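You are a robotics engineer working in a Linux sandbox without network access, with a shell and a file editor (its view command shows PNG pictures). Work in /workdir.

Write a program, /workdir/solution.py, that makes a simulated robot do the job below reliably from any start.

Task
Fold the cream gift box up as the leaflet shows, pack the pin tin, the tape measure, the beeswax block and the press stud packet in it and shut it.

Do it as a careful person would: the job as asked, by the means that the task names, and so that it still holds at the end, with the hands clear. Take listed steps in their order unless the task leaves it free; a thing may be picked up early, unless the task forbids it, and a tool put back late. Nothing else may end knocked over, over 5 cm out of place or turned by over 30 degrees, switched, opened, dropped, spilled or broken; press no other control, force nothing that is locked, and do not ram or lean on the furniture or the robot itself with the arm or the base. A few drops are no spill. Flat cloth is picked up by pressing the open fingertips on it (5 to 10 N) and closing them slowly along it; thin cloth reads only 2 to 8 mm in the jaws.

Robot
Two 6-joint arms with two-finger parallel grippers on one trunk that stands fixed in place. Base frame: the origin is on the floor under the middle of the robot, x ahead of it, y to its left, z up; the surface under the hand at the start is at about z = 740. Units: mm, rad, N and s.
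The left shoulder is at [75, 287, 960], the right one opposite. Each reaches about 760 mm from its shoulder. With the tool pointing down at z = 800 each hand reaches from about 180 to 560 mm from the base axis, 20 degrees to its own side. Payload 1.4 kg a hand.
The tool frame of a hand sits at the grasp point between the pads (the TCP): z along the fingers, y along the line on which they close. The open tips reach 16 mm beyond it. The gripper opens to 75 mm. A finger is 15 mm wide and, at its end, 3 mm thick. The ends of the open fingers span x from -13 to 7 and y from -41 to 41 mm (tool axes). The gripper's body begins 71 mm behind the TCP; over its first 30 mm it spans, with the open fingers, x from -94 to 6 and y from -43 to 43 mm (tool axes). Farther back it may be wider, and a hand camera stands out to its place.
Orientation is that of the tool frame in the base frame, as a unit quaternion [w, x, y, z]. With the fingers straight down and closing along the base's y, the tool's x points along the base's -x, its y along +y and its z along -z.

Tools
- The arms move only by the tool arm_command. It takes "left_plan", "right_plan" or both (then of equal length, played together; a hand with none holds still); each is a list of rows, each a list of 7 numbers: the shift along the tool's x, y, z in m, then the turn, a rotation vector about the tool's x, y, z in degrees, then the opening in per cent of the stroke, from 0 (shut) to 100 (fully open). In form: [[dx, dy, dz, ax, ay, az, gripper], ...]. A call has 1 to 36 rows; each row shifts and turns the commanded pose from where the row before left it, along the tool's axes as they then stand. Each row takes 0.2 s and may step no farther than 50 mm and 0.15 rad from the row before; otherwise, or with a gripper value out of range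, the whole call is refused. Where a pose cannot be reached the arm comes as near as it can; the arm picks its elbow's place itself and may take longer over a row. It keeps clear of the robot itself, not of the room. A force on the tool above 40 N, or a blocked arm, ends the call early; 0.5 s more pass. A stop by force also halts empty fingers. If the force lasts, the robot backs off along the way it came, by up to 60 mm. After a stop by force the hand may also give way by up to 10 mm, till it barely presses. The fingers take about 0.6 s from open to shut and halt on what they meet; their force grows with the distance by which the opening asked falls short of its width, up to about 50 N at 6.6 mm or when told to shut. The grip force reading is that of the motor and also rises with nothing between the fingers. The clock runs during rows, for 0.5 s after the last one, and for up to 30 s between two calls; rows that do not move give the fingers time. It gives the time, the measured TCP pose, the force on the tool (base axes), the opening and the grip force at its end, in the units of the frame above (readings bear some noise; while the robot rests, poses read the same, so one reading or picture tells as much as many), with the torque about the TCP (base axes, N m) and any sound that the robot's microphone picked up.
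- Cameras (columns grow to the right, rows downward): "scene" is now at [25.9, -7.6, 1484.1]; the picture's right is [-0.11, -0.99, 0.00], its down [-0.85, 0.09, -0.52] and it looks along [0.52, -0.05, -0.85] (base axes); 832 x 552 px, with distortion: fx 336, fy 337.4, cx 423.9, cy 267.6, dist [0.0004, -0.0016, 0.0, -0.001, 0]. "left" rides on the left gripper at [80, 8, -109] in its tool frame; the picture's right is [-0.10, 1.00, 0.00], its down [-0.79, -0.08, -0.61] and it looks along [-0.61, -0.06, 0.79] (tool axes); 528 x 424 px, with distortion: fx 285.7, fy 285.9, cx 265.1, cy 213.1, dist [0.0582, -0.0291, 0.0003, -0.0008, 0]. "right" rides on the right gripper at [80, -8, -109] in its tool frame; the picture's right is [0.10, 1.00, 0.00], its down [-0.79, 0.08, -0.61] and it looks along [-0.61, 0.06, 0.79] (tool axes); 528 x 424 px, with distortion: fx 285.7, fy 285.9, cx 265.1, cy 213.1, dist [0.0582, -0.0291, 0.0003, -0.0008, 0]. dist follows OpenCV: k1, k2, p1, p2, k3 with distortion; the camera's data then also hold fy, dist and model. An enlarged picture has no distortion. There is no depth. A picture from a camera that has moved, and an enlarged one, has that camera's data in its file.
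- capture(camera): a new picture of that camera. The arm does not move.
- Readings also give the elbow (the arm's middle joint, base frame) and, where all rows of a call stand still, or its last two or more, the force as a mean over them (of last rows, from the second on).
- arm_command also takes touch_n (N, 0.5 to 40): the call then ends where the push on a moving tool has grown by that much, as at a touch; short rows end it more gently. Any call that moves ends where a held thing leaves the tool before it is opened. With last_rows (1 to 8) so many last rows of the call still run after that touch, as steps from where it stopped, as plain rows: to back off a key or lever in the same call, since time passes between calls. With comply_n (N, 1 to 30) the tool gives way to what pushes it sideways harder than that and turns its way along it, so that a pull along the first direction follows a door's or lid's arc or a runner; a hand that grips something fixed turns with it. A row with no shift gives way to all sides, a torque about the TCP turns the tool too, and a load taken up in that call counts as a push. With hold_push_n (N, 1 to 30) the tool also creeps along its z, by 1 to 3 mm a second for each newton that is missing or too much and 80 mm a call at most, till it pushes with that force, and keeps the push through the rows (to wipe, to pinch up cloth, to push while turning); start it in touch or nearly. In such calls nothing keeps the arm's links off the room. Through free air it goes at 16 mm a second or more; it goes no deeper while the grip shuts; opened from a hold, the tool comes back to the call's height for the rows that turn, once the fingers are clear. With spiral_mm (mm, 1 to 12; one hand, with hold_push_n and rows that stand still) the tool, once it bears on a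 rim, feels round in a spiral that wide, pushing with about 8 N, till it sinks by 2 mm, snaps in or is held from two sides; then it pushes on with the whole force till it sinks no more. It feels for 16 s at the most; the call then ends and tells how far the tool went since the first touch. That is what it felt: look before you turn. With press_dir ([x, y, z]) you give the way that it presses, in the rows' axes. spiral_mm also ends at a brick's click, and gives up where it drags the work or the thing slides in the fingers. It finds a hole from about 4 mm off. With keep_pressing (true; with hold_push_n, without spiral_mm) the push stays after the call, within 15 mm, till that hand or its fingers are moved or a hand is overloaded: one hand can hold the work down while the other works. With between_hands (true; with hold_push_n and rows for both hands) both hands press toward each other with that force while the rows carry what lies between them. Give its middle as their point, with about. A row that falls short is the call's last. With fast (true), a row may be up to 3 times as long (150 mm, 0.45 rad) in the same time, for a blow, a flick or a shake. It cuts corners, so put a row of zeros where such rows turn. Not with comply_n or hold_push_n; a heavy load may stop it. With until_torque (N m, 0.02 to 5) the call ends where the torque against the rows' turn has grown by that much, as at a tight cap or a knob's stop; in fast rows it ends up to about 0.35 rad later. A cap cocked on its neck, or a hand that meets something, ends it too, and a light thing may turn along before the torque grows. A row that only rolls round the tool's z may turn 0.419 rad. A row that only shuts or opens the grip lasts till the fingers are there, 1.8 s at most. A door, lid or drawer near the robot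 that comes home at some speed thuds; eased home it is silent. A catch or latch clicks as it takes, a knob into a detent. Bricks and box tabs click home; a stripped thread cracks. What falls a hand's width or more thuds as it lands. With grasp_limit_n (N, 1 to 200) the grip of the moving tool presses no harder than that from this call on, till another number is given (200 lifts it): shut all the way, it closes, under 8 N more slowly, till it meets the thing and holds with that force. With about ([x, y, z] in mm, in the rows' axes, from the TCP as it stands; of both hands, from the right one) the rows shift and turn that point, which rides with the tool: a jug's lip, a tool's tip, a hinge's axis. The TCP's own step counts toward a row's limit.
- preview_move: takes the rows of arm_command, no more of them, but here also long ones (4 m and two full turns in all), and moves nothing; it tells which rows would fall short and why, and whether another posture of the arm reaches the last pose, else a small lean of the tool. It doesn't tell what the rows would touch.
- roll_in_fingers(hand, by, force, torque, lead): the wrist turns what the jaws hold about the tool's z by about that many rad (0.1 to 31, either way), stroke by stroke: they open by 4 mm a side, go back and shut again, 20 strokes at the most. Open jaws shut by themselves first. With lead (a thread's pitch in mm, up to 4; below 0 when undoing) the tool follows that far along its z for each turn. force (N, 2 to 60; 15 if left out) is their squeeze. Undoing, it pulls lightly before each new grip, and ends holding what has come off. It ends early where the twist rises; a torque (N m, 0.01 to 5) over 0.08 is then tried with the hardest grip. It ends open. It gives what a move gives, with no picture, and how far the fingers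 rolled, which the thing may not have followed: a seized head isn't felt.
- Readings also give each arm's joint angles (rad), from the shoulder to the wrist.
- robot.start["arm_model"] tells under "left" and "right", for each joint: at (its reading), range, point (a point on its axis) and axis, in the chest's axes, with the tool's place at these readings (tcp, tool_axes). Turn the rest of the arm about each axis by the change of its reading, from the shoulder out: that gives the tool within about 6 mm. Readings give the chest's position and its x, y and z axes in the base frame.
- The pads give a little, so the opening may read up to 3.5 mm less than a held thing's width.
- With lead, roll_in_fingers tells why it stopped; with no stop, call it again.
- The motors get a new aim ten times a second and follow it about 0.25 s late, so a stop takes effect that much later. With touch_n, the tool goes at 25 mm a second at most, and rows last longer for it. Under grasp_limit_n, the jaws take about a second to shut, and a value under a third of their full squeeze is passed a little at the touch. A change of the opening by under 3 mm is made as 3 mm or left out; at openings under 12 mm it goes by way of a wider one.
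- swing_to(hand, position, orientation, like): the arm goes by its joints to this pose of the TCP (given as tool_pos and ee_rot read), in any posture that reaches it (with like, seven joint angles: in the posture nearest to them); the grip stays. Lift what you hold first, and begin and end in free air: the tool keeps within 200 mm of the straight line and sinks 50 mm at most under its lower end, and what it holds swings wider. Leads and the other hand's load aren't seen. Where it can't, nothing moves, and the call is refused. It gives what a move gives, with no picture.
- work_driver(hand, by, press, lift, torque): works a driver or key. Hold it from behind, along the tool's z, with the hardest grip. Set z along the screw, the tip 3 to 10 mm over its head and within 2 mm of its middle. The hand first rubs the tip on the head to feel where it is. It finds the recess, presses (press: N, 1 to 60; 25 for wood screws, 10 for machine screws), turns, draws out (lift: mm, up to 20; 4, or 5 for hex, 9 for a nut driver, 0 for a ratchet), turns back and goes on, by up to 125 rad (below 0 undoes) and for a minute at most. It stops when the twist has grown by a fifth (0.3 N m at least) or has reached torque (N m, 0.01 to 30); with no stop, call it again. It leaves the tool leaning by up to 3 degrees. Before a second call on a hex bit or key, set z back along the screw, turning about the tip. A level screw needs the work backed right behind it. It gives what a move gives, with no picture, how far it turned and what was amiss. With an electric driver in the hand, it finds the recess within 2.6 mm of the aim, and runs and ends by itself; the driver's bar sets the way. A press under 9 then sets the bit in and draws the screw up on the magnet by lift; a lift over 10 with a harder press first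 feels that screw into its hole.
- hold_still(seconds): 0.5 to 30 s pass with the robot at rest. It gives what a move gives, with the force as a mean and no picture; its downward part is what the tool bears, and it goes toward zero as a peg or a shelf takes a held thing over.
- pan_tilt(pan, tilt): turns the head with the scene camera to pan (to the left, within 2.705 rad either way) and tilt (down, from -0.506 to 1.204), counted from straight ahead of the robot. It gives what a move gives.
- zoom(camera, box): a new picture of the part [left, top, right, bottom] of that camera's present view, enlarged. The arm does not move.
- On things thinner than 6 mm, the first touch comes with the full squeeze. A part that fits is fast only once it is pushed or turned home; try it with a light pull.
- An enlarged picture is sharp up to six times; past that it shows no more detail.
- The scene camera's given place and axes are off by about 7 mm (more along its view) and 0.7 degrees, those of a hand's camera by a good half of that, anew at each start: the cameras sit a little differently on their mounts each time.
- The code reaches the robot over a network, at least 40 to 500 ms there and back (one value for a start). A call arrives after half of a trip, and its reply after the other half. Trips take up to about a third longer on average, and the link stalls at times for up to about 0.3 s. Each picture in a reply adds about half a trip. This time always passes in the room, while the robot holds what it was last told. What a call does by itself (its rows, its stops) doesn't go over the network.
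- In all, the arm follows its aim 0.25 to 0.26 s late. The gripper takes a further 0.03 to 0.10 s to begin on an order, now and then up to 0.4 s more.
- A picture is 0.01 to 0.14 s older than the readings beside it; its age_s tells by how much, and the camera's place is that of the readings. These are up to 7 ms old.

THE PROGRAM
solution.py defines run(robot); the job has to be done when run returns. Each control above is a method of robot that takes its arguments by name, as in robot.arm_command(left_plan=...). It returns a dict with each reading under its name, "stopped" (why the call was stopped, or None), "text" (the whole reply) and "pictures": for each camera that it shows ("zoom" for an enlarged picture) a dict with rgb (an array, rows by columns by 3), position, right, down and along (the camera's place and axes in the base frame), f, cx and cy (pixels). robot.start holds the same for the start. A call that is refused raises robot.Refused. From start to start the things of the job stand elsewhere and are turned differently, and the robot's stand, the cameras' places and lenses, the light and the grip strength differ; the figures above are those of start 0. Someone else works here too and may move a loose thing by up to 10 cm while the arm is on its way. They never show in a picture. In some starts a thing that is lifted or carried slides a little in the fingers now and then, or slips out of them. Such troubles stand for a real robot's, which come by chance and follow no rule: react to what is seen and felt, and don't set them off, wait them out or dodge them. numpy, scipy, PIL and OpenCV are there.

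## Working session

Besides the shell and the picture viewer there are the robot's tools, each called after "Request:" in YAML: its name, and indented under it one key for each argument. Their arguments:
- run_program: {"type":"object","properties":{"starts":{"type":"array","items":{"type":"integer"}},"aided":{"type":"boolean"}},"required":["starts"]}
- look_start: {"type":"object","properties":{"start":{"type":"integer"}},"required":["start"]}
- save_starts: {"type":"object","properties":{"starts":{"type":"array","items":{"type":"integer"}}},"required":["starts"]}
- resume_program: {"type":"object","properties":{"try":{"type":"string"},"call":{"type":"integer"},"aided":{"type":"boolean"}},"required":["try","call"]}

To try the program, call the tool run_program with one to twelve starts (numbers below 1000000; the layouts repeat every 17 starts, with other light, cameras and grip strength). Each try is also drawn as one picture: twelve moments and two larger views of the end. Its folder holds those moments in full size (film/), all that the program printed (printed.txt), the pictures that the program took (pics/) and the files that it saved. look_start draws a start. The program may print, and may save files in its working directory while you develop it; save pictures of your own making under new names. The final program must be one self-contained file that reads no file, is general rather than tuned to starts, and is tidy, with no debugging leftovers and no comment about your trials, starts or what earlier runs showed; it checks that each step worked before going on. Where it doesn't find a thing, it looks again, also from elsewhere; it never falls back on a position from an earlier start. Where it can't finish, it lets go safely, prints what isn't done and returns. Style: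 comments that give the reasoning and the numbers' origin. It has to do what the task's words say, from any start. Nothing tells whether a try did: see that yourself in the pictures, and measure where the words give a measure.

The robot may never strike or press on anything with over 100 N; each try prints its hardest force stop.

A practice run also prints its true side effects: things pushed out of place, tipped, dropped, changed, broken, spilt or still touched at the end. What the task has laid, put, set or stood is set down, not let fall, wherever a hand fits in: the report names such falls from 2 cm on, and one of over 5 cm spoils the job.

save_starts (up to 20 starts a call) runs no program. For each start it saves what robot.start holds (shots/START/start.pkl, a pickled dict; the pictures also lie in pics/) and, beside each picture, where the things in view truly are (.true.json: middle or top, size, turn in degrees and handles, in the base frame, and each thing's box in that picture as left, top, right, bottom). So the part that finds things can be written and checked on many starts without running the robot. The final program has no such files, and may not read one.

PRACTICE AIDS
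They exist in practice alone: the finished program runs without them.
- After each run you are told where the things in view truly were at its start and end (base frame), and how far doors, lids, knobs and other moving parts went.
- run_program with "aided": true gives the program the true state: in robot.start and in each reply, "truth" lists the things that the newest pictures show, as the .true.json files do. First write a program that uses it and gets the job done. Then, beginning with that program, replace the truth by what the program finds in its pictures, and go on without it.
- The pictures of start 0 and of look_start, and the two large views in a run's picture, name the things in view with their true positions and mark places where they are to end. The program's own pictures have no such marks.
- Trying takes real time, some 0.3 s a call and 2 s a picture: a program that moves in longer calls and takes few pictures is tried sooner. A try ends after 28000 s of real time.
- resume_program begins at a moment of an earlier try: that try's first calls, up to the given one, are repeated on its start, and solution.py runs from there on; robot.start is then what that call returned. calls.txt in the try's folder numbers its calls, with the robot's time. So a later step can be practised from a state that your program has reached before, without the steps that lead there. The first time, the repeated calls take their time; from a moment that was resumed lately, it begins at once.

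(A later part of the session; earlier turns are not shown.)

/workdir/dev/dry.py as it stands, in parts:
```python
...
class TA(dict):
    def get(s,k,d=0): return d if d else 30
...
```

```bash
cd /workdir; for f in x5 x6 e16 e17 e19 e22 e25 e28; do echo "#### $f"; cat dev/$f.py; done
```

```text
#### x5
def T(L): return "%.1f"%(L.rig.reply.get("t") or 0)
def angs(L,*ks): return ' '.join('%.0f'%TA(L,k) for k in ks)
def easy(arm,w):
    for t in (0,10,-10,20,-20,30,-30):
        v=w._replace(R=w.R@rot(Y,t))
        if can(arm,v): return v
    return w
def shift_tray(L,goal):
    h='left'; R=tool(0,0,-90)
    L.go('',left=[L.at([0,77.2,100],R,36,[0,0,0])]); L.go('',True,left=[L.at([0,77.2,18],R)],speed=15)
    L.go('',left=[Way(None,grip=0)],rest=5,squeeze=25)
    L.est.x[PLACE]=[goal[0],goal[1],np.radians(goal[2])]
    L.go('shift',True,left=[L.at([0,77.2,19],R)],speed=8,rest=2)
def raise_lid(L,wait=5):
    h='right'; arm=L.A[h]; g=74; R0=tool(0,0,-90)
    a=lambda d,z:L.at([0,-333.5+d,z],tool(0,50,90),g,[0,0,0],pt=(0,-g/2,16))
    L.go('',right=[a(-20,90)]); L.go('',True,right=[a(-12,6)],speed=15)
    tilt=lambda t:L.at(np.array([0,80,0])+rot(X,-t)@[0,-2.8,19],rot(X,-t)@R0)
    L.go('tilt',left=[tilt(8)],speed=4,spin=.04,rest=2); look(L,'right','tilted'); print(state(L.rig.reply))
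    L.go('',right=[a(32,8)],speed=8)
    L.go('',left=[tilt(0)],speed=4,spin=.04); L.go('hold',left=[L.at([0,77.2,18],R0,push=[0,0,-12])],speed=4); look(L,'right','under'); print(T(L),state(L.rig.reply))
    def P(a,l,f):
        R,t=frame(L,'flap',{'back':a,'lid':l,'flap':l/6}); w=L.at([0,0,0],tool(0,50,90)@rot(Y,-min(a,20)),g,pt=(0,-g/2,16))
        return w._replace(p=w.p-L.c+R@[0,-305,-1]+t,push=f*R[:,2])
    for A in ((6,12,20,30,40),(50,60,70,80),(90,)):
        L.go('',right=[P(a,min(a*.7,11 if a<90 else 15),.8) for a in A],speed=12); L.zoom((0,-100,60),220); L.rig.reply=L.last; print(T(L),'raise',angs(L,'back','lid','flap'),L.R.T@(arm.pose()[0]-arm.way.p))
    L.rig.note(L.robot.hold_still(seconds=wait))
    L.go('',right=[P(a,l,0) for a,l in ((80,9),(70,7),(60,5),(50,3),(42,0))],speed=15)
    p,R=arm.pose(); L.go('raised',right=[Way(p-70*R[:,2])],speed=15)
def dwell(L,t):
    while t>0: L.rig.note(L.robot.hold_still(seconds=min(t,30))); t-=30
def tray_way(L,up=0,push=0):
    R,t=frame(L,'base'); return Way(R@[0,77.2,17.2]+t+up*Z,R@tool(0,0,-90),None,-push*Z)
def pl(g): return np.array([g[0],g[1],np.radians(g[2])])
def turn_tray(L,goal):
    L.go('',left=[Way(None,push=np.zeros(3))],speed=4); setang(L,{'base':0})
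    a=L.est.x[PLACE].copy(); b=pl(goal); ws=[]
    for k in (.25,.5,.75,1): L.est.x[PLACE]=a+(b-a)*k; ws.append(tray_way(L,.5))
    L.go('',True,left=ws,speed=8,spin=.06,rest=2); see(L,'turned'); relook(L); sync(L,'back','lid')
def see(L,tag):
    t=T(L); look(L,'scene',tag,(0,-100,60),220); print(t,tag,state(L.rig.reply))
def grip_bend(L,panel,pt,phi,top,back,goal=None,wait=10):
    h='right'; arm=L.A[h]; a0=getang(L,panel); b0=getang(L,'back'); p0=L.est.x[PLACE].copy(); p1=p0 if goal is None else pl(goal)
    w=lambda a,g=None,b=b0:on(L,panel,{panel:a,'back':b},pt,phi,1,g)
    w0=w(a0,44); L.go('',**{h:[easy(arm,w0._replace(p=w0.p-50*w0.R[:,2]))]},speed=20); L.go('',True,**{h:[w0]},speed=12)
    L.go('',**{h:[Way(None,grip=0)]},rest=4); print(T(L),'gripped',arm.width,angs(L,'back','lid',panel))
    lw=L.A['left'].way; R0,t0=frame(L,'base'); ws={'left':[],'right':[]}; ramp=lambda a:b0+(back-b0)*np.clip((a-90)/(top-90),0,1)
    for a in np.linspace(a0,top,34)[1:]:
        L.est.x[PLACE]=p0+(p1-p0)*np.clip((a-30)/100,0,1); R,t=frame(L,'base'); S=R@R0.T
        ws['left'].append(Way(S@(lw.p-t0)+t,S@lw.R)); ws['right'].append(w(a,None,ramp(a)))
    if goal is None: del ws['left']
    L.go('',**ws,speed=20,spin=.13); dwell(L,wait); see(L,'top'); print(L.R.T@(arm.pose()[0]-arm.way.p))
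    rest=.55*(top-7.5)+5
    L.go('',**{h:[w(a,None,ramp(a)) for a in np.linspace(top,rest,8)[1:]]},speed=10,spin=.1); L.go('',**{h:[Way(None,grip=24)]},rest=2)
    p,R=arm.pose(); L.go('',**{h:[easy(arm,Way(p-50*R[:,2],R))]},speed=15); setang(L,{panel:rest}); see(L,'rest'); sync(L,'back','lid',panel)
def pinch_wing(L,h,wing,tilt,peak,wait=5):
    s=1 if 'far' in wing else -1; arm=L.A[h]; r=38; o=''
    cs=lambda a:np.array([np.cos(np.radians(a)),np.sin(np.radians(a))])
    def P(d,g,f=0,up=0):
        w=on(L,'lid',{},(s*(92.4+d[0]),-252-up),90-tilt,1,g,d[1]); Rl=frame(L,'lid')[0]
        return w._replace(p=w.p-w.R@[7 if s>0 else -8,g/2,0],push=-s*f*Rl[:,0])
    def go(*w,**k):
        nonlocal o
        L.go('',k.pop('settle',False),**{h:list(w)},**k); o+=angs(L,'back','lid',wing)+' e%.0f,%.0f,%.0f | '%tuple(L.R.T@(arm.pose()[0]-arm.way.p))
    L.go('',**{h:[easy(arm,P((40,32),62,0,90))]},speed=20); go(easy(arm,P((42,34),62)),speed=12,settle=True)
    a0=getang(L,wing); arc=lambda a,f=1:P(r*cs(a)+[0,1],62 if a<105 else r*cs(a)[1]+1.5,f*3.7*np.clip((a-a0)/45,0,1)*(1 if a<120 else .5))
    for A in ((60,75,90,104),(110,),(122,135)): go(*[arc(a) for a in A],speed=6,rest=2)
    g=3.2+r*np.tan(np.radians(180-peak))
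    go(*[P((-r,gg-1),gg) for gg in np.linspace(arm.way.grip,g,4)[1:]],speed=5,rest=3); o+='w%.1f '%arm.width
    L.rig.note(L.robot.hold_still(seconds=wait))
    go(*[arc(a,0) for a in (135,122,110)],speed=8)
    L.go('',**{h:[arc(95,0),arc(70,0),P((35,32),62),easy(arm,P((35,32),62,0,90))]},speed=10); setang(L,{wing:.55*(peak-7.5)+4})
    print(T(L),o,'rest',angs(L,'back','lid',wing))
def sync(L,*ks): setang(L,{k:TA(L,k) for k in ks if TA(L,k)!=-9})
#### x6
def cs(a): return np.array([np.cos(np.radians(a)),np.sin(np.radians(a))])
def close_lid(L):
    A=L.A; W=('back','lid','flap','near wing','far wing','near back ear','far back ear')
    def go(tag,**k):
        L.go('',k.pop('settle',False),**k); t=T(L)
        if tag: print(L.rig.reply.get('heard') or '',end=''); L.zoom((0,-30,60),200); L.rig.reply=L.last; print(t,tag,angs(L,*W),*[h[0]+str(L.R.T@(A[h].pose()[0]-A[h].way.p)) for h in SIDES if h in k],truth_place(L.rig.reply)*[1,1,57.3],'w%.0f'%A['left'].width)
    def lid(al,s,f=0):
        b=min(90,al-np.interp(al,[20,60,104],[4,8,14])); d=cs(180-al); n=cs(90-al); p=np.array([-79.6,.8])+55*cs(180-b)+s*d-2*n
        return L.at([0,*p],tool(0,50,90),0,[0,*(f*n)])
    def Lw(v,z,f=(0,0)): return L.at([0,v,z],tool(0,45,-90),0,[0,*f])
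    L.rig.let_go('left',24); go('',left=[L.at([0,77.2,85],tool(0,0,-90))],speed=15)
    go('',left=[Lw(105,80),Lw(92,48)],settle=True,speed=15); go('',left=[Lw(82,48)],speed=3)
    a0=getang(L,'back')+getang(L,'lid'); e=lid(a0,175); e=e._replace(p=e.p-25*Z)
    go('',right=[e._replace(p=e.p+80*Z),e],speed=20,settle=True); w=lid(a0,135); go('',right=[w._replace(p=w.p-20*Z)],speed=8)
    go('up',right=[lid(a,np.interp(a,[30,95],[135,80]),np.interp(a,[30,100],[.5,1.6])) for a in np.linspace(a0,95,10)],speed=12)
    for al in (110,125,138): go('lid %d'%al,right=[lid(a,80,2) for a in (al-6,al)],speed=8)
    H=np.array([-79.6,56.5])
    def pinch(ph,g,f=.7,up=0,wide=0,r1=23,r2=33,th=0):
        K=H+151.4*cs(ph); a=K-r1*cs(ph)+cs(ph+90); b=K+r2*cs(ph-g)+cs(ph-g+90); d=b-a
        return L.at([0,*((a+b)/2+[0,up])],tool(0,-np.degrees(np.arctan2(d[1],d[0])),-90),np.linalg.norm(d)+wide,[0,*(f*cs(ph-90)-th*cs(ph))])
    w=pinch(28,62,0,75); go('',left=[Lw(110,60),Lw(125,170),w._replace(R=Lw(0,0).R@rot(X,0),p=w.p+[0,20,0])._replace(R=L.R@tool(0,25,-90))],speed=20)
    go('',left=[pinch(28,66,0,45,4)],speed=10,settle=True)
    go('take',left=[pinch(28,66,.5,0,2)],speed=5,rest=2)
    def Rw(v,z,f=0): return L.at([0,v,z],tool(0,50,90),0,[0,f,0])
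    p,R=A['right'].pose(); go('',right=[Way(p-20*R[:,2],push=np.zeros(3)),Rw(-100,95),Rw(-92,44)],speed=12,settle=True); go('Rback',right=[Rw(-82,44,.3)],speed=3)
    for g,th in ((76,1.5),(86,2.5),(97,3),(108,3)): go('pinch %d'%g,left=[pinch(28,g,th=th)],right=[Rw(-82,44,th)],speed=5,rest=2)
    for ph in (22,17,13): go('in %d'%ph,left=[pinch(ph,108,th=2.5)],right=[Rw(-82,44,2.5)],speed=4,rest=2)
    go('relax',left=[pinch(13,108)],right=[Rw(-82,44)],speed=4,rest=2)
    go('',right=[Rw(-95,50),Rw(-95,90),lid(150,80,0)],speed=12)
    go('',right=[lid(158,80,0)],speed=12); go('hold',right=[lid(165,80,1.)],speed=5,rest=2)
    w=pinch(13,108,0,0,6); go('open',left=[w,w._replace(p=w.p-50*w.R[:,2])],speed=8,rest=2)
    for al in (173,179): go('R %d'%al,right=[lid(al,80,2.5)],speed=4,rest=2)
    def press(z,f): return L.at([0,60,z],tool(0,30,-90),0,[0,0,-f])
    go('',left=[press(90,0)]); go('',left=[press(66,0)],settle=True,speed=10)
    for f in (3,7,12): go('down %d'%f,left=[press(57,f)],speed=5,rest=2)
    p,R=A['right'].pose(); go('Roff',right=[Way(p+10*Z,push=np.zeros(3)),Way(p-90*R[:,2])],speed=12)
    go('free',left=[press(60,0),press(150,0)],speed=8); dwell(L,20); see(L,'end')
#### e16
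def wall(L,h,name,v):
    peak=156
    for _ in range(3):
        push_wall(L,h,name,peak,v,20); r=TA(L,name); setang(L,{name:r})
        if r>88.5: break
        peak=min(172,peak+(89-r)/.55)
def work(robot):
    L=Lab(robot,BLOB); at=L.at
    hold(L,'left',(30,45),14,tool(-20,33,-65))
    lift_wall(L,'right','near','near back ear'); wall(L,'right','near',-25)
    L.go('',right=[PARK['right']]); unhold(L,'left'); L.go('',left=[PARK['left']]); look(L,'scene','near up')
    hold(L,'right',(-30,-45),14,tool(0,28,55))
    lift_wall(L,'left','far','far front ear'); wall(L,'left','far',25)
    L.go('',left=[PARK['left']]); unhold(L,'right'); L.go('',right=[PARK['right']]); look(L,'scene','walls up'); L.save('s1.pkl')
    setang(L,{k:v for k,v in truth_angles(L.rig.reply).items()}); setang(L,{'near front ear':-30,'far front ear':-20})
    hold(L,'left',(0,60),14,tool(-20,33,-65))
    fold_ear(L,'right','near back ear',160,30); fold_ear(L,'right','far back ear',160,30)
    L.go('',right=[PARK['right']]); unhold(L,'left'); L.go('',left=[PARK['left']]); look(L,'scene','back ears')
    hold(L,'right',(-15,-45),14,tool(10,28,70))
    fold_ear(L,'left','near front ear',162,30); fold_ear(L,'left','far front ear',162,33)
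    L.go('',left=[at([0,170,120],tool(0,10,-90),75)]); look(L,'left','ears'); look(L,'scene','ears'); L.save('s2.pkl')
    front_wall(L)
    L.go('',left=[PARK['left']]); unhold(L,'right'); L.go('',right=[PARK['right']]); look(L,'scene','front'); L.save()
#### e17
def work(robot):
    L=Lab(robot,BLOB); at=L.at
    setang(L,{'near':92,'far':92,'near back ear':-33,'far back ear':-33,'near front ear':-33,'far front ear':-33})
    hold(L,'left',(0,60),14,tool(-20,33,-65)); relook(L)
    fold_ear(L,'right','near back ear',160,30); fold_ear(L,'right','far back ear',160,30)
    L.go('',right=[PARK['right']]); unhold(L,'left'); L.go('',left=[PARK['left']]); relook(L)
    hold(L,'right',(-15,-45),14,tool(10,28,70)); relook(L); look(L,'scene','back ears')
    fold_ear(L,'left','near front ear',158,30); fold_ear(L,'left','far front ear',158,33)
    L.go('',left=[at([0,170,120],tool(0,10,-90),75)]); relook(L); look(L,'left','ears'); look(L,'scene','ears'); L.save('s2.pkl')
    front_wall(L)
    L.go('',left=[PARK['left']]); unhold(L,'right'); L.go('',right=[PARK['right']]); relook(L); look(L,'scene','front'); L.save()
#### e19
def work(robot):
    L=Lab(robot,BLOB); at=L.at; N=6
    h='left'; arm=L.A[h]; W=('front','rim','inner','near front ear','far front ear','near','far')
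    def go(tag,*w,**k):
        L.go('',k.pop('settle',False),left=list(w),**k); print('%.1f'%L.rig.reply.get('t',0),tag,' '.join('%.0f'%TA(L,k) for k in W),'e',L.R.T@(arm.pose()[0]-arm.way.p),'w%.1f'%arm.width,'gf',L.rig.reply.get('left_grasp_force'),L.A['right'].force,*sounds(L))
    def P(v,z,lean,g,finger,f=(0,0)): return L.at([0,v,z],tool(0,lean,-90),g,[0,f[0],f[1]],pt=(0,finger*g/2,16))
    for g,z,f in ((25,28,7),(25,18,8),(25,10,8),(25,5,8),(25,5,12)):
        go('down %d'%z,P(80,z,0,g,1,(-1.5,-f)),speed=5,rest=2)
        if point(L,h,TIP)[2]<8: break
    for g in (20,16,12,8,4,0):
        go('pinch %d'%g,P(80,5,0,g,1,(-1.5,-2)),speed=5,rest=2)
    look(L,'left','pinch')
    go('open',P(90,10,0,30,1),speed=8,rest=3)
    look(L,'left','open')
    go('out',P(90,130,0,30,1),speed=15)
    L.go('',left=[PARK['left']]); unhold(L,'right'); L.go('',right=[PARK['right']]); relook(L); look(L,'scene','front'); L.save()
#### e22
def work(robot):
    L=Lab(robot,BLOB); at=L.at; N=6
    h='left'; arm=L.A[h]; W=('front','rim','inner')
    def go(tag,*w,**k):
        L.go('',k.pop('settle',False),left=list(w),**k); print('%.1f'%L.rig.reply.get('t',0),tag,' '.join('%.1f'%TA(L,k) for k in W),'e',L.R.T@(arm.pose()[0]-arm.way.p),'w%.1f'%arm.width,'gf',L.rig.reply.get('left_grasp_force'),arm.force)
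    def P(v,z,lean,g,finger,f=(0,0),u=0): return L.at([u,v,z],tool(0,lean,-90),g,[0,f[0],f[1]],pt=(0,finger*g/2,16))
    go('up',P(88,14,0,16,1),speed=8,rest=2)
    go('up',P(85,14,0,14,1),speed=8,rest=2)
    go('shut',P(77,14,0,0,0),speed=8,rest=8,squeeze=7)
    go('wait',P(77,14,0,0,0),speed=8,rest=8)
    for f in (5,10,15): go('down %d'%f,P(77,12,0,0,0,(0,-f)),speed=4,rest=3)
    go('open',P(88,10,0,24,1),speed=8,rest=3,squeeze=200)
    go('out',P(88,90,0,24,1),speed=15)
#### e25
def work(robot):
    L=Lab(robot,BLOB); at=L.at; setang(L,{'back':37,'lid':7,'flap':1.4})
    turn_tray(L,(365,-50,16))
    grip_bend(L,'near wing',(-128,-254),68,158,24,(365,-50,-6))
    turn_tray(L,(365,-10,-32))
    grip_bend(L,'far wing',(127,-255),86,158,58)
    turn_tray(L,(365,-50,12))
    grip_bend(L,'flap',(-30,-312),57,150,9)
    L.go('',right=[PARK['right']]); see(L,'done')
#### e28
def work(robot):
    L=Lab(robot,BLOB); setang(L,{'back':40,'lid':5,'far wing':87})
    turn_tray(L,(365,-70,-8))
    grip_bend(L,'flap',(0,-312),62,110,32,wait=0)
    close_lid(L)
```

```bash
cd /workdir; cat dev/r.sh dev/b.sh dev/dry.py; ls runs | tail -30 | tr '\n' ' '; ls runs/065*; head -c 600 runs/065*/calls.txt; tail -3 runs/065*/calls.txt | cut -c1-200; python3 - <<'E'
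import json,glob
names=set()
for f in glob.glob('shots/*/pics/*scene*.true.json'):
    d=json.load(open(f))
    d=d if isinstance(d,list) else d.get('things',d)
    names|={t['name'] for t in d}
print(names)
E
```

```text
#!/bin/bash
# r.sh exp run time : builds from the state at that robot time, prints the call number
cd /workdir; python3 - $2 $3 <<'EOP'
import sys,pickle,glob
d=glob.glob(f'runs/{sys.argv[1]}_*')[0]; S=pickle.load(open(d+'/states.pkl','rb')); t=min(S,key=lambda k:abs(k-float(sys.argv[2])))
open('/tmp/st.pkl','wb').write(S[t]); c=[l for l in open(d+'/calls.txt') if l.split()[0].isdigit()]
print(d,t,min(c,key=lambda l:abs(float(l.split()[1])-t)).strip())
EOP
dev/b.sh $1 /tmp/st.pkl; python3 dev/dry.py ${4:-1}
#!/bin/bash
# b.sh exp [state.pkl]
cd /workdir; (cat dev/p1_base.py dev/p2_model.py dev/dbg.py dev/x[0-9].py; [ -n "$2" ] && echo "BLOB='$(base64 -w0 $2)'"; cat dev/$1.py) > solution.py; python3 -c "import ast;ast.parse(open('/workdir/solution.py').read())"
# dry run: ideal arms, no pictures; catches unreachable way points
import sys,pickle,json
src=open('/workdir/solution.py').read(); G={'__name__':'x'}; exec(src,G); np=G['np']
s=int(sys.argv[1]); st=pickle.load(open(f'/workdir/shots/{s}/start.pkl','rb')); st['truth']=json.load(open(f'/workdir/shots/{s}/pics/000_scene.true.json'))['things']
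class Robot:
    start=st; rows=0; calls=0
    def arm_command(s,**k): s.rows+=len(next(iter(k.values()))); s.calls+=1; return st
    def capture(s,camera): return st
    def zoom(s,**k): return dict(st,pictures={'zoom':st['pictures']['scene']})
    def hold_still(s,**k): return st
def note(s,r):
    for a in s.arms.values(): a.q=a.aim+G['BACKLASH']*a.drag; a.width=a.grip
    return r
G['Rig'].note=note; E=G['Estimate']; E.see_outline=lambda s,*a,**k:100; E.see_fingertips=lambda s,v:True; E.fitted=(0,[0]); G['print']=lambda *a,**k:None
G['Lab'].save=lambda *a:None
class TA(dict):
    def get(s,k,d=0): return d if d else 30
G['sync']=G['relook']=G['look']=lambda *a,**k:None
G['truth_angles']=lambda r:TA()
r=Robot(); G['run'](r); print('dry ok',r.calls,r.rows)
036_start1 037_start1 038_start1 039_start1 040_start1 041_start1 042_start1 043_start1 044_start1 045_start1 046_start1 047_start1 048_start1 049_start1 050_start1 051_start1 052_start1 053_start1 054_start1 055_start1 056_start1 057_start1 058_start1 059_start1 060_start1 061_start1 062_start1 063_start1 064_start1 065_start1 calls.txt
film
film.png
looks.pkl
pics
printed.txt
solution.py
states.pkl
1 3.4 s arm_command
2 3.9 s zoom
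3 7.5 s arm_command
4 8.9 s arm_command
5 9.4 s capture
6 13.3 s arm_command
7 13.8 s capture
8 19.2 s arm_command
9 19.7 s capture
10 23.5 s arm_command
11 24.0 s capture
12 27.3 s arm_command
13 31.1 s arm_command
14 32.4 s arm_command
15 32.8 s capture
16 36.0 s arm_command
17 37.3 s arm_command
18 37.8 s capture
19 43.0 s arm_command
20 43.5 s capture
21 47.1 s arm_command
22 47.5 s capture
23 51.4 s arm_command
24 56.0 s arm_command
25 58.0 s arm_command
26 63.2 s arm_command
27 66.3 s arm_command
28 68.5 s arm_command
29 70.4 s arm_command
30 73.6 s arm_c527 1234.8 s zoom
528 1256.0 s hold_still
529 1256.5 s zoom
{'cream gift box right side', 'cream gift box inner wall', 'cream gift box left back ear', 'cream gift box right front ear', 'cream gift box inside', 'cream gift box', 'cream gift box lid flap', 'cream gift box left side', 'beeswax block', 'tape measure', 'cream gift box right back ear', 'cream gift box front wall', 'cream gift box lid', 'cream gift box wall top', 'press stud packet', 'cream gift box back wall', 'cream gift box left front ear', 'pin tin', 'cream gift box right lid wing'}
```

```bash
cd /workdir; for r in 044 045 046 047 048; do echo "## $r"; cut -c1-170 runs/${r}*/printed.txt | tail -22; done
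```

```text
## 044
   LEFT
780.9 down 28 90 102 54 90 90 90 90 e [  0.5   0.2 -15.2] w26.1 gf 0.0 [-0.2  0.7 17.9]
782.6 down 18 90 102 59 90 90 90 90 e [  1.5   0.6 -12.6] w23.4 gf 1.9 [ 0.4 -0.3 16.8]
   LEFT
786.0 pinch 20 89 95 70 90 90 90 90 e [ 2.2  0.  -0.1] w19.9 gf 3.4 [ 4.3 -0.9 17.4]
   LEFT
790.0 pinch 16 90 73 104 90 90 90 90 e [ 5.6 -1.8 -1.9] w16.0 gf 0.3 [-0.4 -0.6 17. ]
791.5 pinch 12 90 73 104 90 90 90 90 e [ 5.5 -1.6 -2. ] w12.1 gf 0.7 [ 0.1 -0.9 19.2]
793.0 pinch 8 90 73 104 90 90 90 90 e [ 5.8 -1.9 -1.9] w8.6 gf 2.8 [-0.3 -0.7 18.5]
795.1 pinch 4 90 73 107 90 90 90 90 e [ 6.5 -2.3 -1.9] w5.9 gf 17.3 [ 0.  -0.3 18. ]
796.7 pinch 0 90 73 107 90 90 90 90 e [ 6.9 -3.9 -1.9] w5.5 gf 53.7 [-0.3 -1.6 18.4]
799.0 open 90 73 106 90 90 90 90 e [ 2.4  5.7 -0.5] w29.6 gf 0.1 [-0.7 -0.5 18.1]
802.4 out 90 73 105 90 90 90 90 e [ 2.   4.9 -5.8] w29.6 gf 0.0 [-0.4 -0.7 17.9]
   zoom [(380.0, -117.0, 741.0, 9.0, 0)]{'near back ear': 84, 'far back ear': 87, 'near': 90}
STATE None
## 045
786.9 pinch 20 89.2 93.4 72.2 e [ 2.2 -0.  -1.1] w19.9 gf 1.6 [ 0.9 -2.3 -0.5]
788.5 pinch 12 89.5 74.4 101.1 e [ 2.  -0.2 -0.6] w10.1 gf 7.4 [ 9.2 -6.4  0.9]
790.5 pinch 4 89.8 73.5 106.8 e [ 3.6 -1.7 -1.6] w6.2 gf 13.7 [ 7.1 -6.6  0.2]
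792.2 open 89.7 73.2 105.6 e [ 2.1  5.2 -5. ] w24.2 gf 0.1 [ 1.8 -1.1 -4. ]
794.6 out 89.7 73.1 105.6 e [ 3.   5.6 -3.4] w24.2 gf 0.0 [ 0.1 -0.4 -4.4]
Traceback (most recent call last):
  File "solution.py", line 588, in run
    try: work(robot)
         ~~~~^^^^^^^
  File "solution.py", line 870, in work
    unhold(L,'right'); L.go('',right=[at([50,20,60],tool(90,-5),75)],speed=20); look(L,'right','tabs'); L.tipzoom('right',(-60,0,70),90)
                       ~~~~^^^^^^^^^^^^^^^^^^^^^^^^^^^^^^^^^^^^^^^^^^^^^^^^^^^
  File "solution.py", line 553, in go
    s.rig.move(**kw); hs=[h for h in SIDES if h in kw]
    ~~~~~~~~~~^^^^^^
  File "solution.py", line 221, in move
    raise Trouble(stop or [k for k in reply["text"].split("\n") if "out of reach" in k][0])
<run_path>.Trouble: right hand out of reach, approached as far as the arm can: row 14 (row 14: the arm would meet the other arm; short by 5.0 mm and 0.07 rad)
## 046
823.0 over 89.7 73.2 105.3 e [-0.4 -0.5 -2.6] w0.0 gf 38.1 [ 7.9 -6.6 -0.6]
825.1 over 89.7 73.2 105.3 e [ 0.4 -1.8  3.4] w0.0 gf 38.3 [0.1 0.7 2.1]
826.7 press 5 89.7 74.3 104.3 e [ 0.4 -1.2 -1.2] w0.0 gf 37.8 [-0.5  0.7  6.7]
828.2 press 10 89.7 74.3 104.3 e [ 0.4 -1.2 -2.1] w0.0 gf 38.9 [-3.5  4.1 11.6]
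829.8 press 15 89.7 74.3 104.3 e [ 0.4 -0.7 -2.6] w0.0 gf 38.0 [ 2.9 -0.9 17.3]
831.4 press 20 89.7 74.3 104.3 e [ 0.1 -0.4 -3.5] w0.0 gf 38.8 [ 0.7  0.6 21.2]
834.1 off 89.6 73.5 105.1 e [-2.4  1.6 -1.8] w0.0 gf 38.4 [-0.6  1.2 -3.2]
   zoom [(380.0, -116.0, 741.0, 9.0, 0)]{'near back ear': 84, 'far back ear': 87, 'near': 90}
STATE None
## 047
798.9 pinch 6 89.8 73.3 107.0 e [ 4.2 -2.  -3.8] w5.9 gf 20.5 [ 9.3 -6.4 -0.8]
   TEXT 800.5 left joints allow a turn about the tool's z of: [2.967, -1.047]
800.5 pinch 0 89.8 73.0 107.4 e [ 4.4 -4.6 -3.9] w5.9 gf 53.9 [ 9.7 -8.1 -0.4]
['stopped', 'text', 't', 'left_tool_pos', 'left_ee_rot', 'left_contact_force', 'left_mean force', 'left_moment', 'left_width', 'left_grasp_force', 'left_joint angles', 'l
   TEXT 802.2 left joints allow a turn about the tool's z of: [2.967, -1.047]
802.2 open 89.7 73.1 105.5 e [2.7 4.5 0.8] w23.8 gf 0.1 [-1.3  2.9 -1.8]
   TEXT 804.0 left joints allow a turn about the tool's z of: [2.967, -1.047]
804.0 up 89.7 73.1 105.5 e [ 1.8  6.3 -2.1] w23.8 gf 0.1 [ 0.   0.8 -2.9]
   TEXT 806.0 left joints allow a turn about the tool's z of: [2.967, -1.047]
806.0 pull 0 89.7 73.1 105.5 e [ 2.3 -0.5 -2.5] w23.8 gf 0.4 [ 8.6 -8.7 -1. ]
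   TEXT 807.6 left joints allow a turn about the tool's z of: [2.967, -1.047]
807.6 pull 2 89.7 73.1 105.5 e [ 2.1  1.6 -2.3] w23.8 gf 1.2 [ 4.5 -7.3  1.4]
   TEXT 809.3 left joints allow a turn about the tool's z of: [2.967, -1.047]
809.3 pull 4 89.7 73.1 105.4 e [ 2.5  2.7 -2.3] w24.2 gf 3.0 [ 2.2 -6.4  1.5]
   TEXT 810.9 left joints allow a turn about the tool's z of: [2.967, -1.047]
810.9 pull 6 89.7 73.1 105.4 e [ 2.7  3.4 -2.8] w24.2 gf 2.8 [  3.7 -10.    1.4]
   TEXT 812.4 left joints allow a turn about the tool's z of: [2.967, -1.047]
812.4 pull 8 89.7 73.1 105.4 e [ 2.8  4.5 -2.8] w24.6 gf 4.1 [  2.8 -11.2   2. ]
   TEXT 814.6 left joints allow a turn about the tool's z of: [3.142, -1.047]
814.6 rel 89.7 73.1 105.4 e [ 3.  -2.3  6.4] w23.8 gf 0.1 [-7.4  7.2  0. ]
   TEXT 816.3 left joints allow a turn about the tool's z of: [3.142, -1.047]
816.3 out 89.7 73.1 105.4 e [ 0.4  1.7 -3.6] w23.8 gf 0.0 [-0.1  0.2 -3.8]
## 048
804.4 up 89.7 73.1 105.5 e [ 4.4  0.4 -3. ] w15.6 gf 0.9 [ 8.9 -8.6 -2.5]
805.9 up 89.7 73.1 105.5 e [1.  2.3 0.9] w15.6 gf 0.0 [-5.6  4.5  0.2]
808.7 shut 89.8 74.2 106.1 e [0.5 0.8 2.3] w6.2 gf 9.3 [-6.7  6.8  0. ]
811.5 wait 89.8 74.3 106.0 e [0.5 0.8 2.3] w6.2 gf 8.4 [-6.6  7.3 -0.2]
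813.3 down 5 89.7 75.1 105.2 e [0.9 0.8 3.9] w6.2 gf 8.9 [0.4 0.  7.6]
815.0 down 10 89.6 85.4 95.1 e [1.2 1.5 2.5] w6.2 gf 8.8 [-1.1  0.9 12.5]
   TEXT 816.8 heard: click, click
816.8 down 15 89.6 88.5 92.0 e [ 1.5  2.  -4.9] w6.6 gf 10.6 [ 0.8  0.6 13.8]
818.9 open 89.5 87.9 91.3 e [ 0.6  2.4 -3.6] w24.6 gf 0.2 [ 0.5  0.8 -4. ]
821.3 out 89.5 87.9 91.3 e [-0.9  3.3 -3.6] w24.6 gf 0.1 [-0.1  1.3 -3.5]
```

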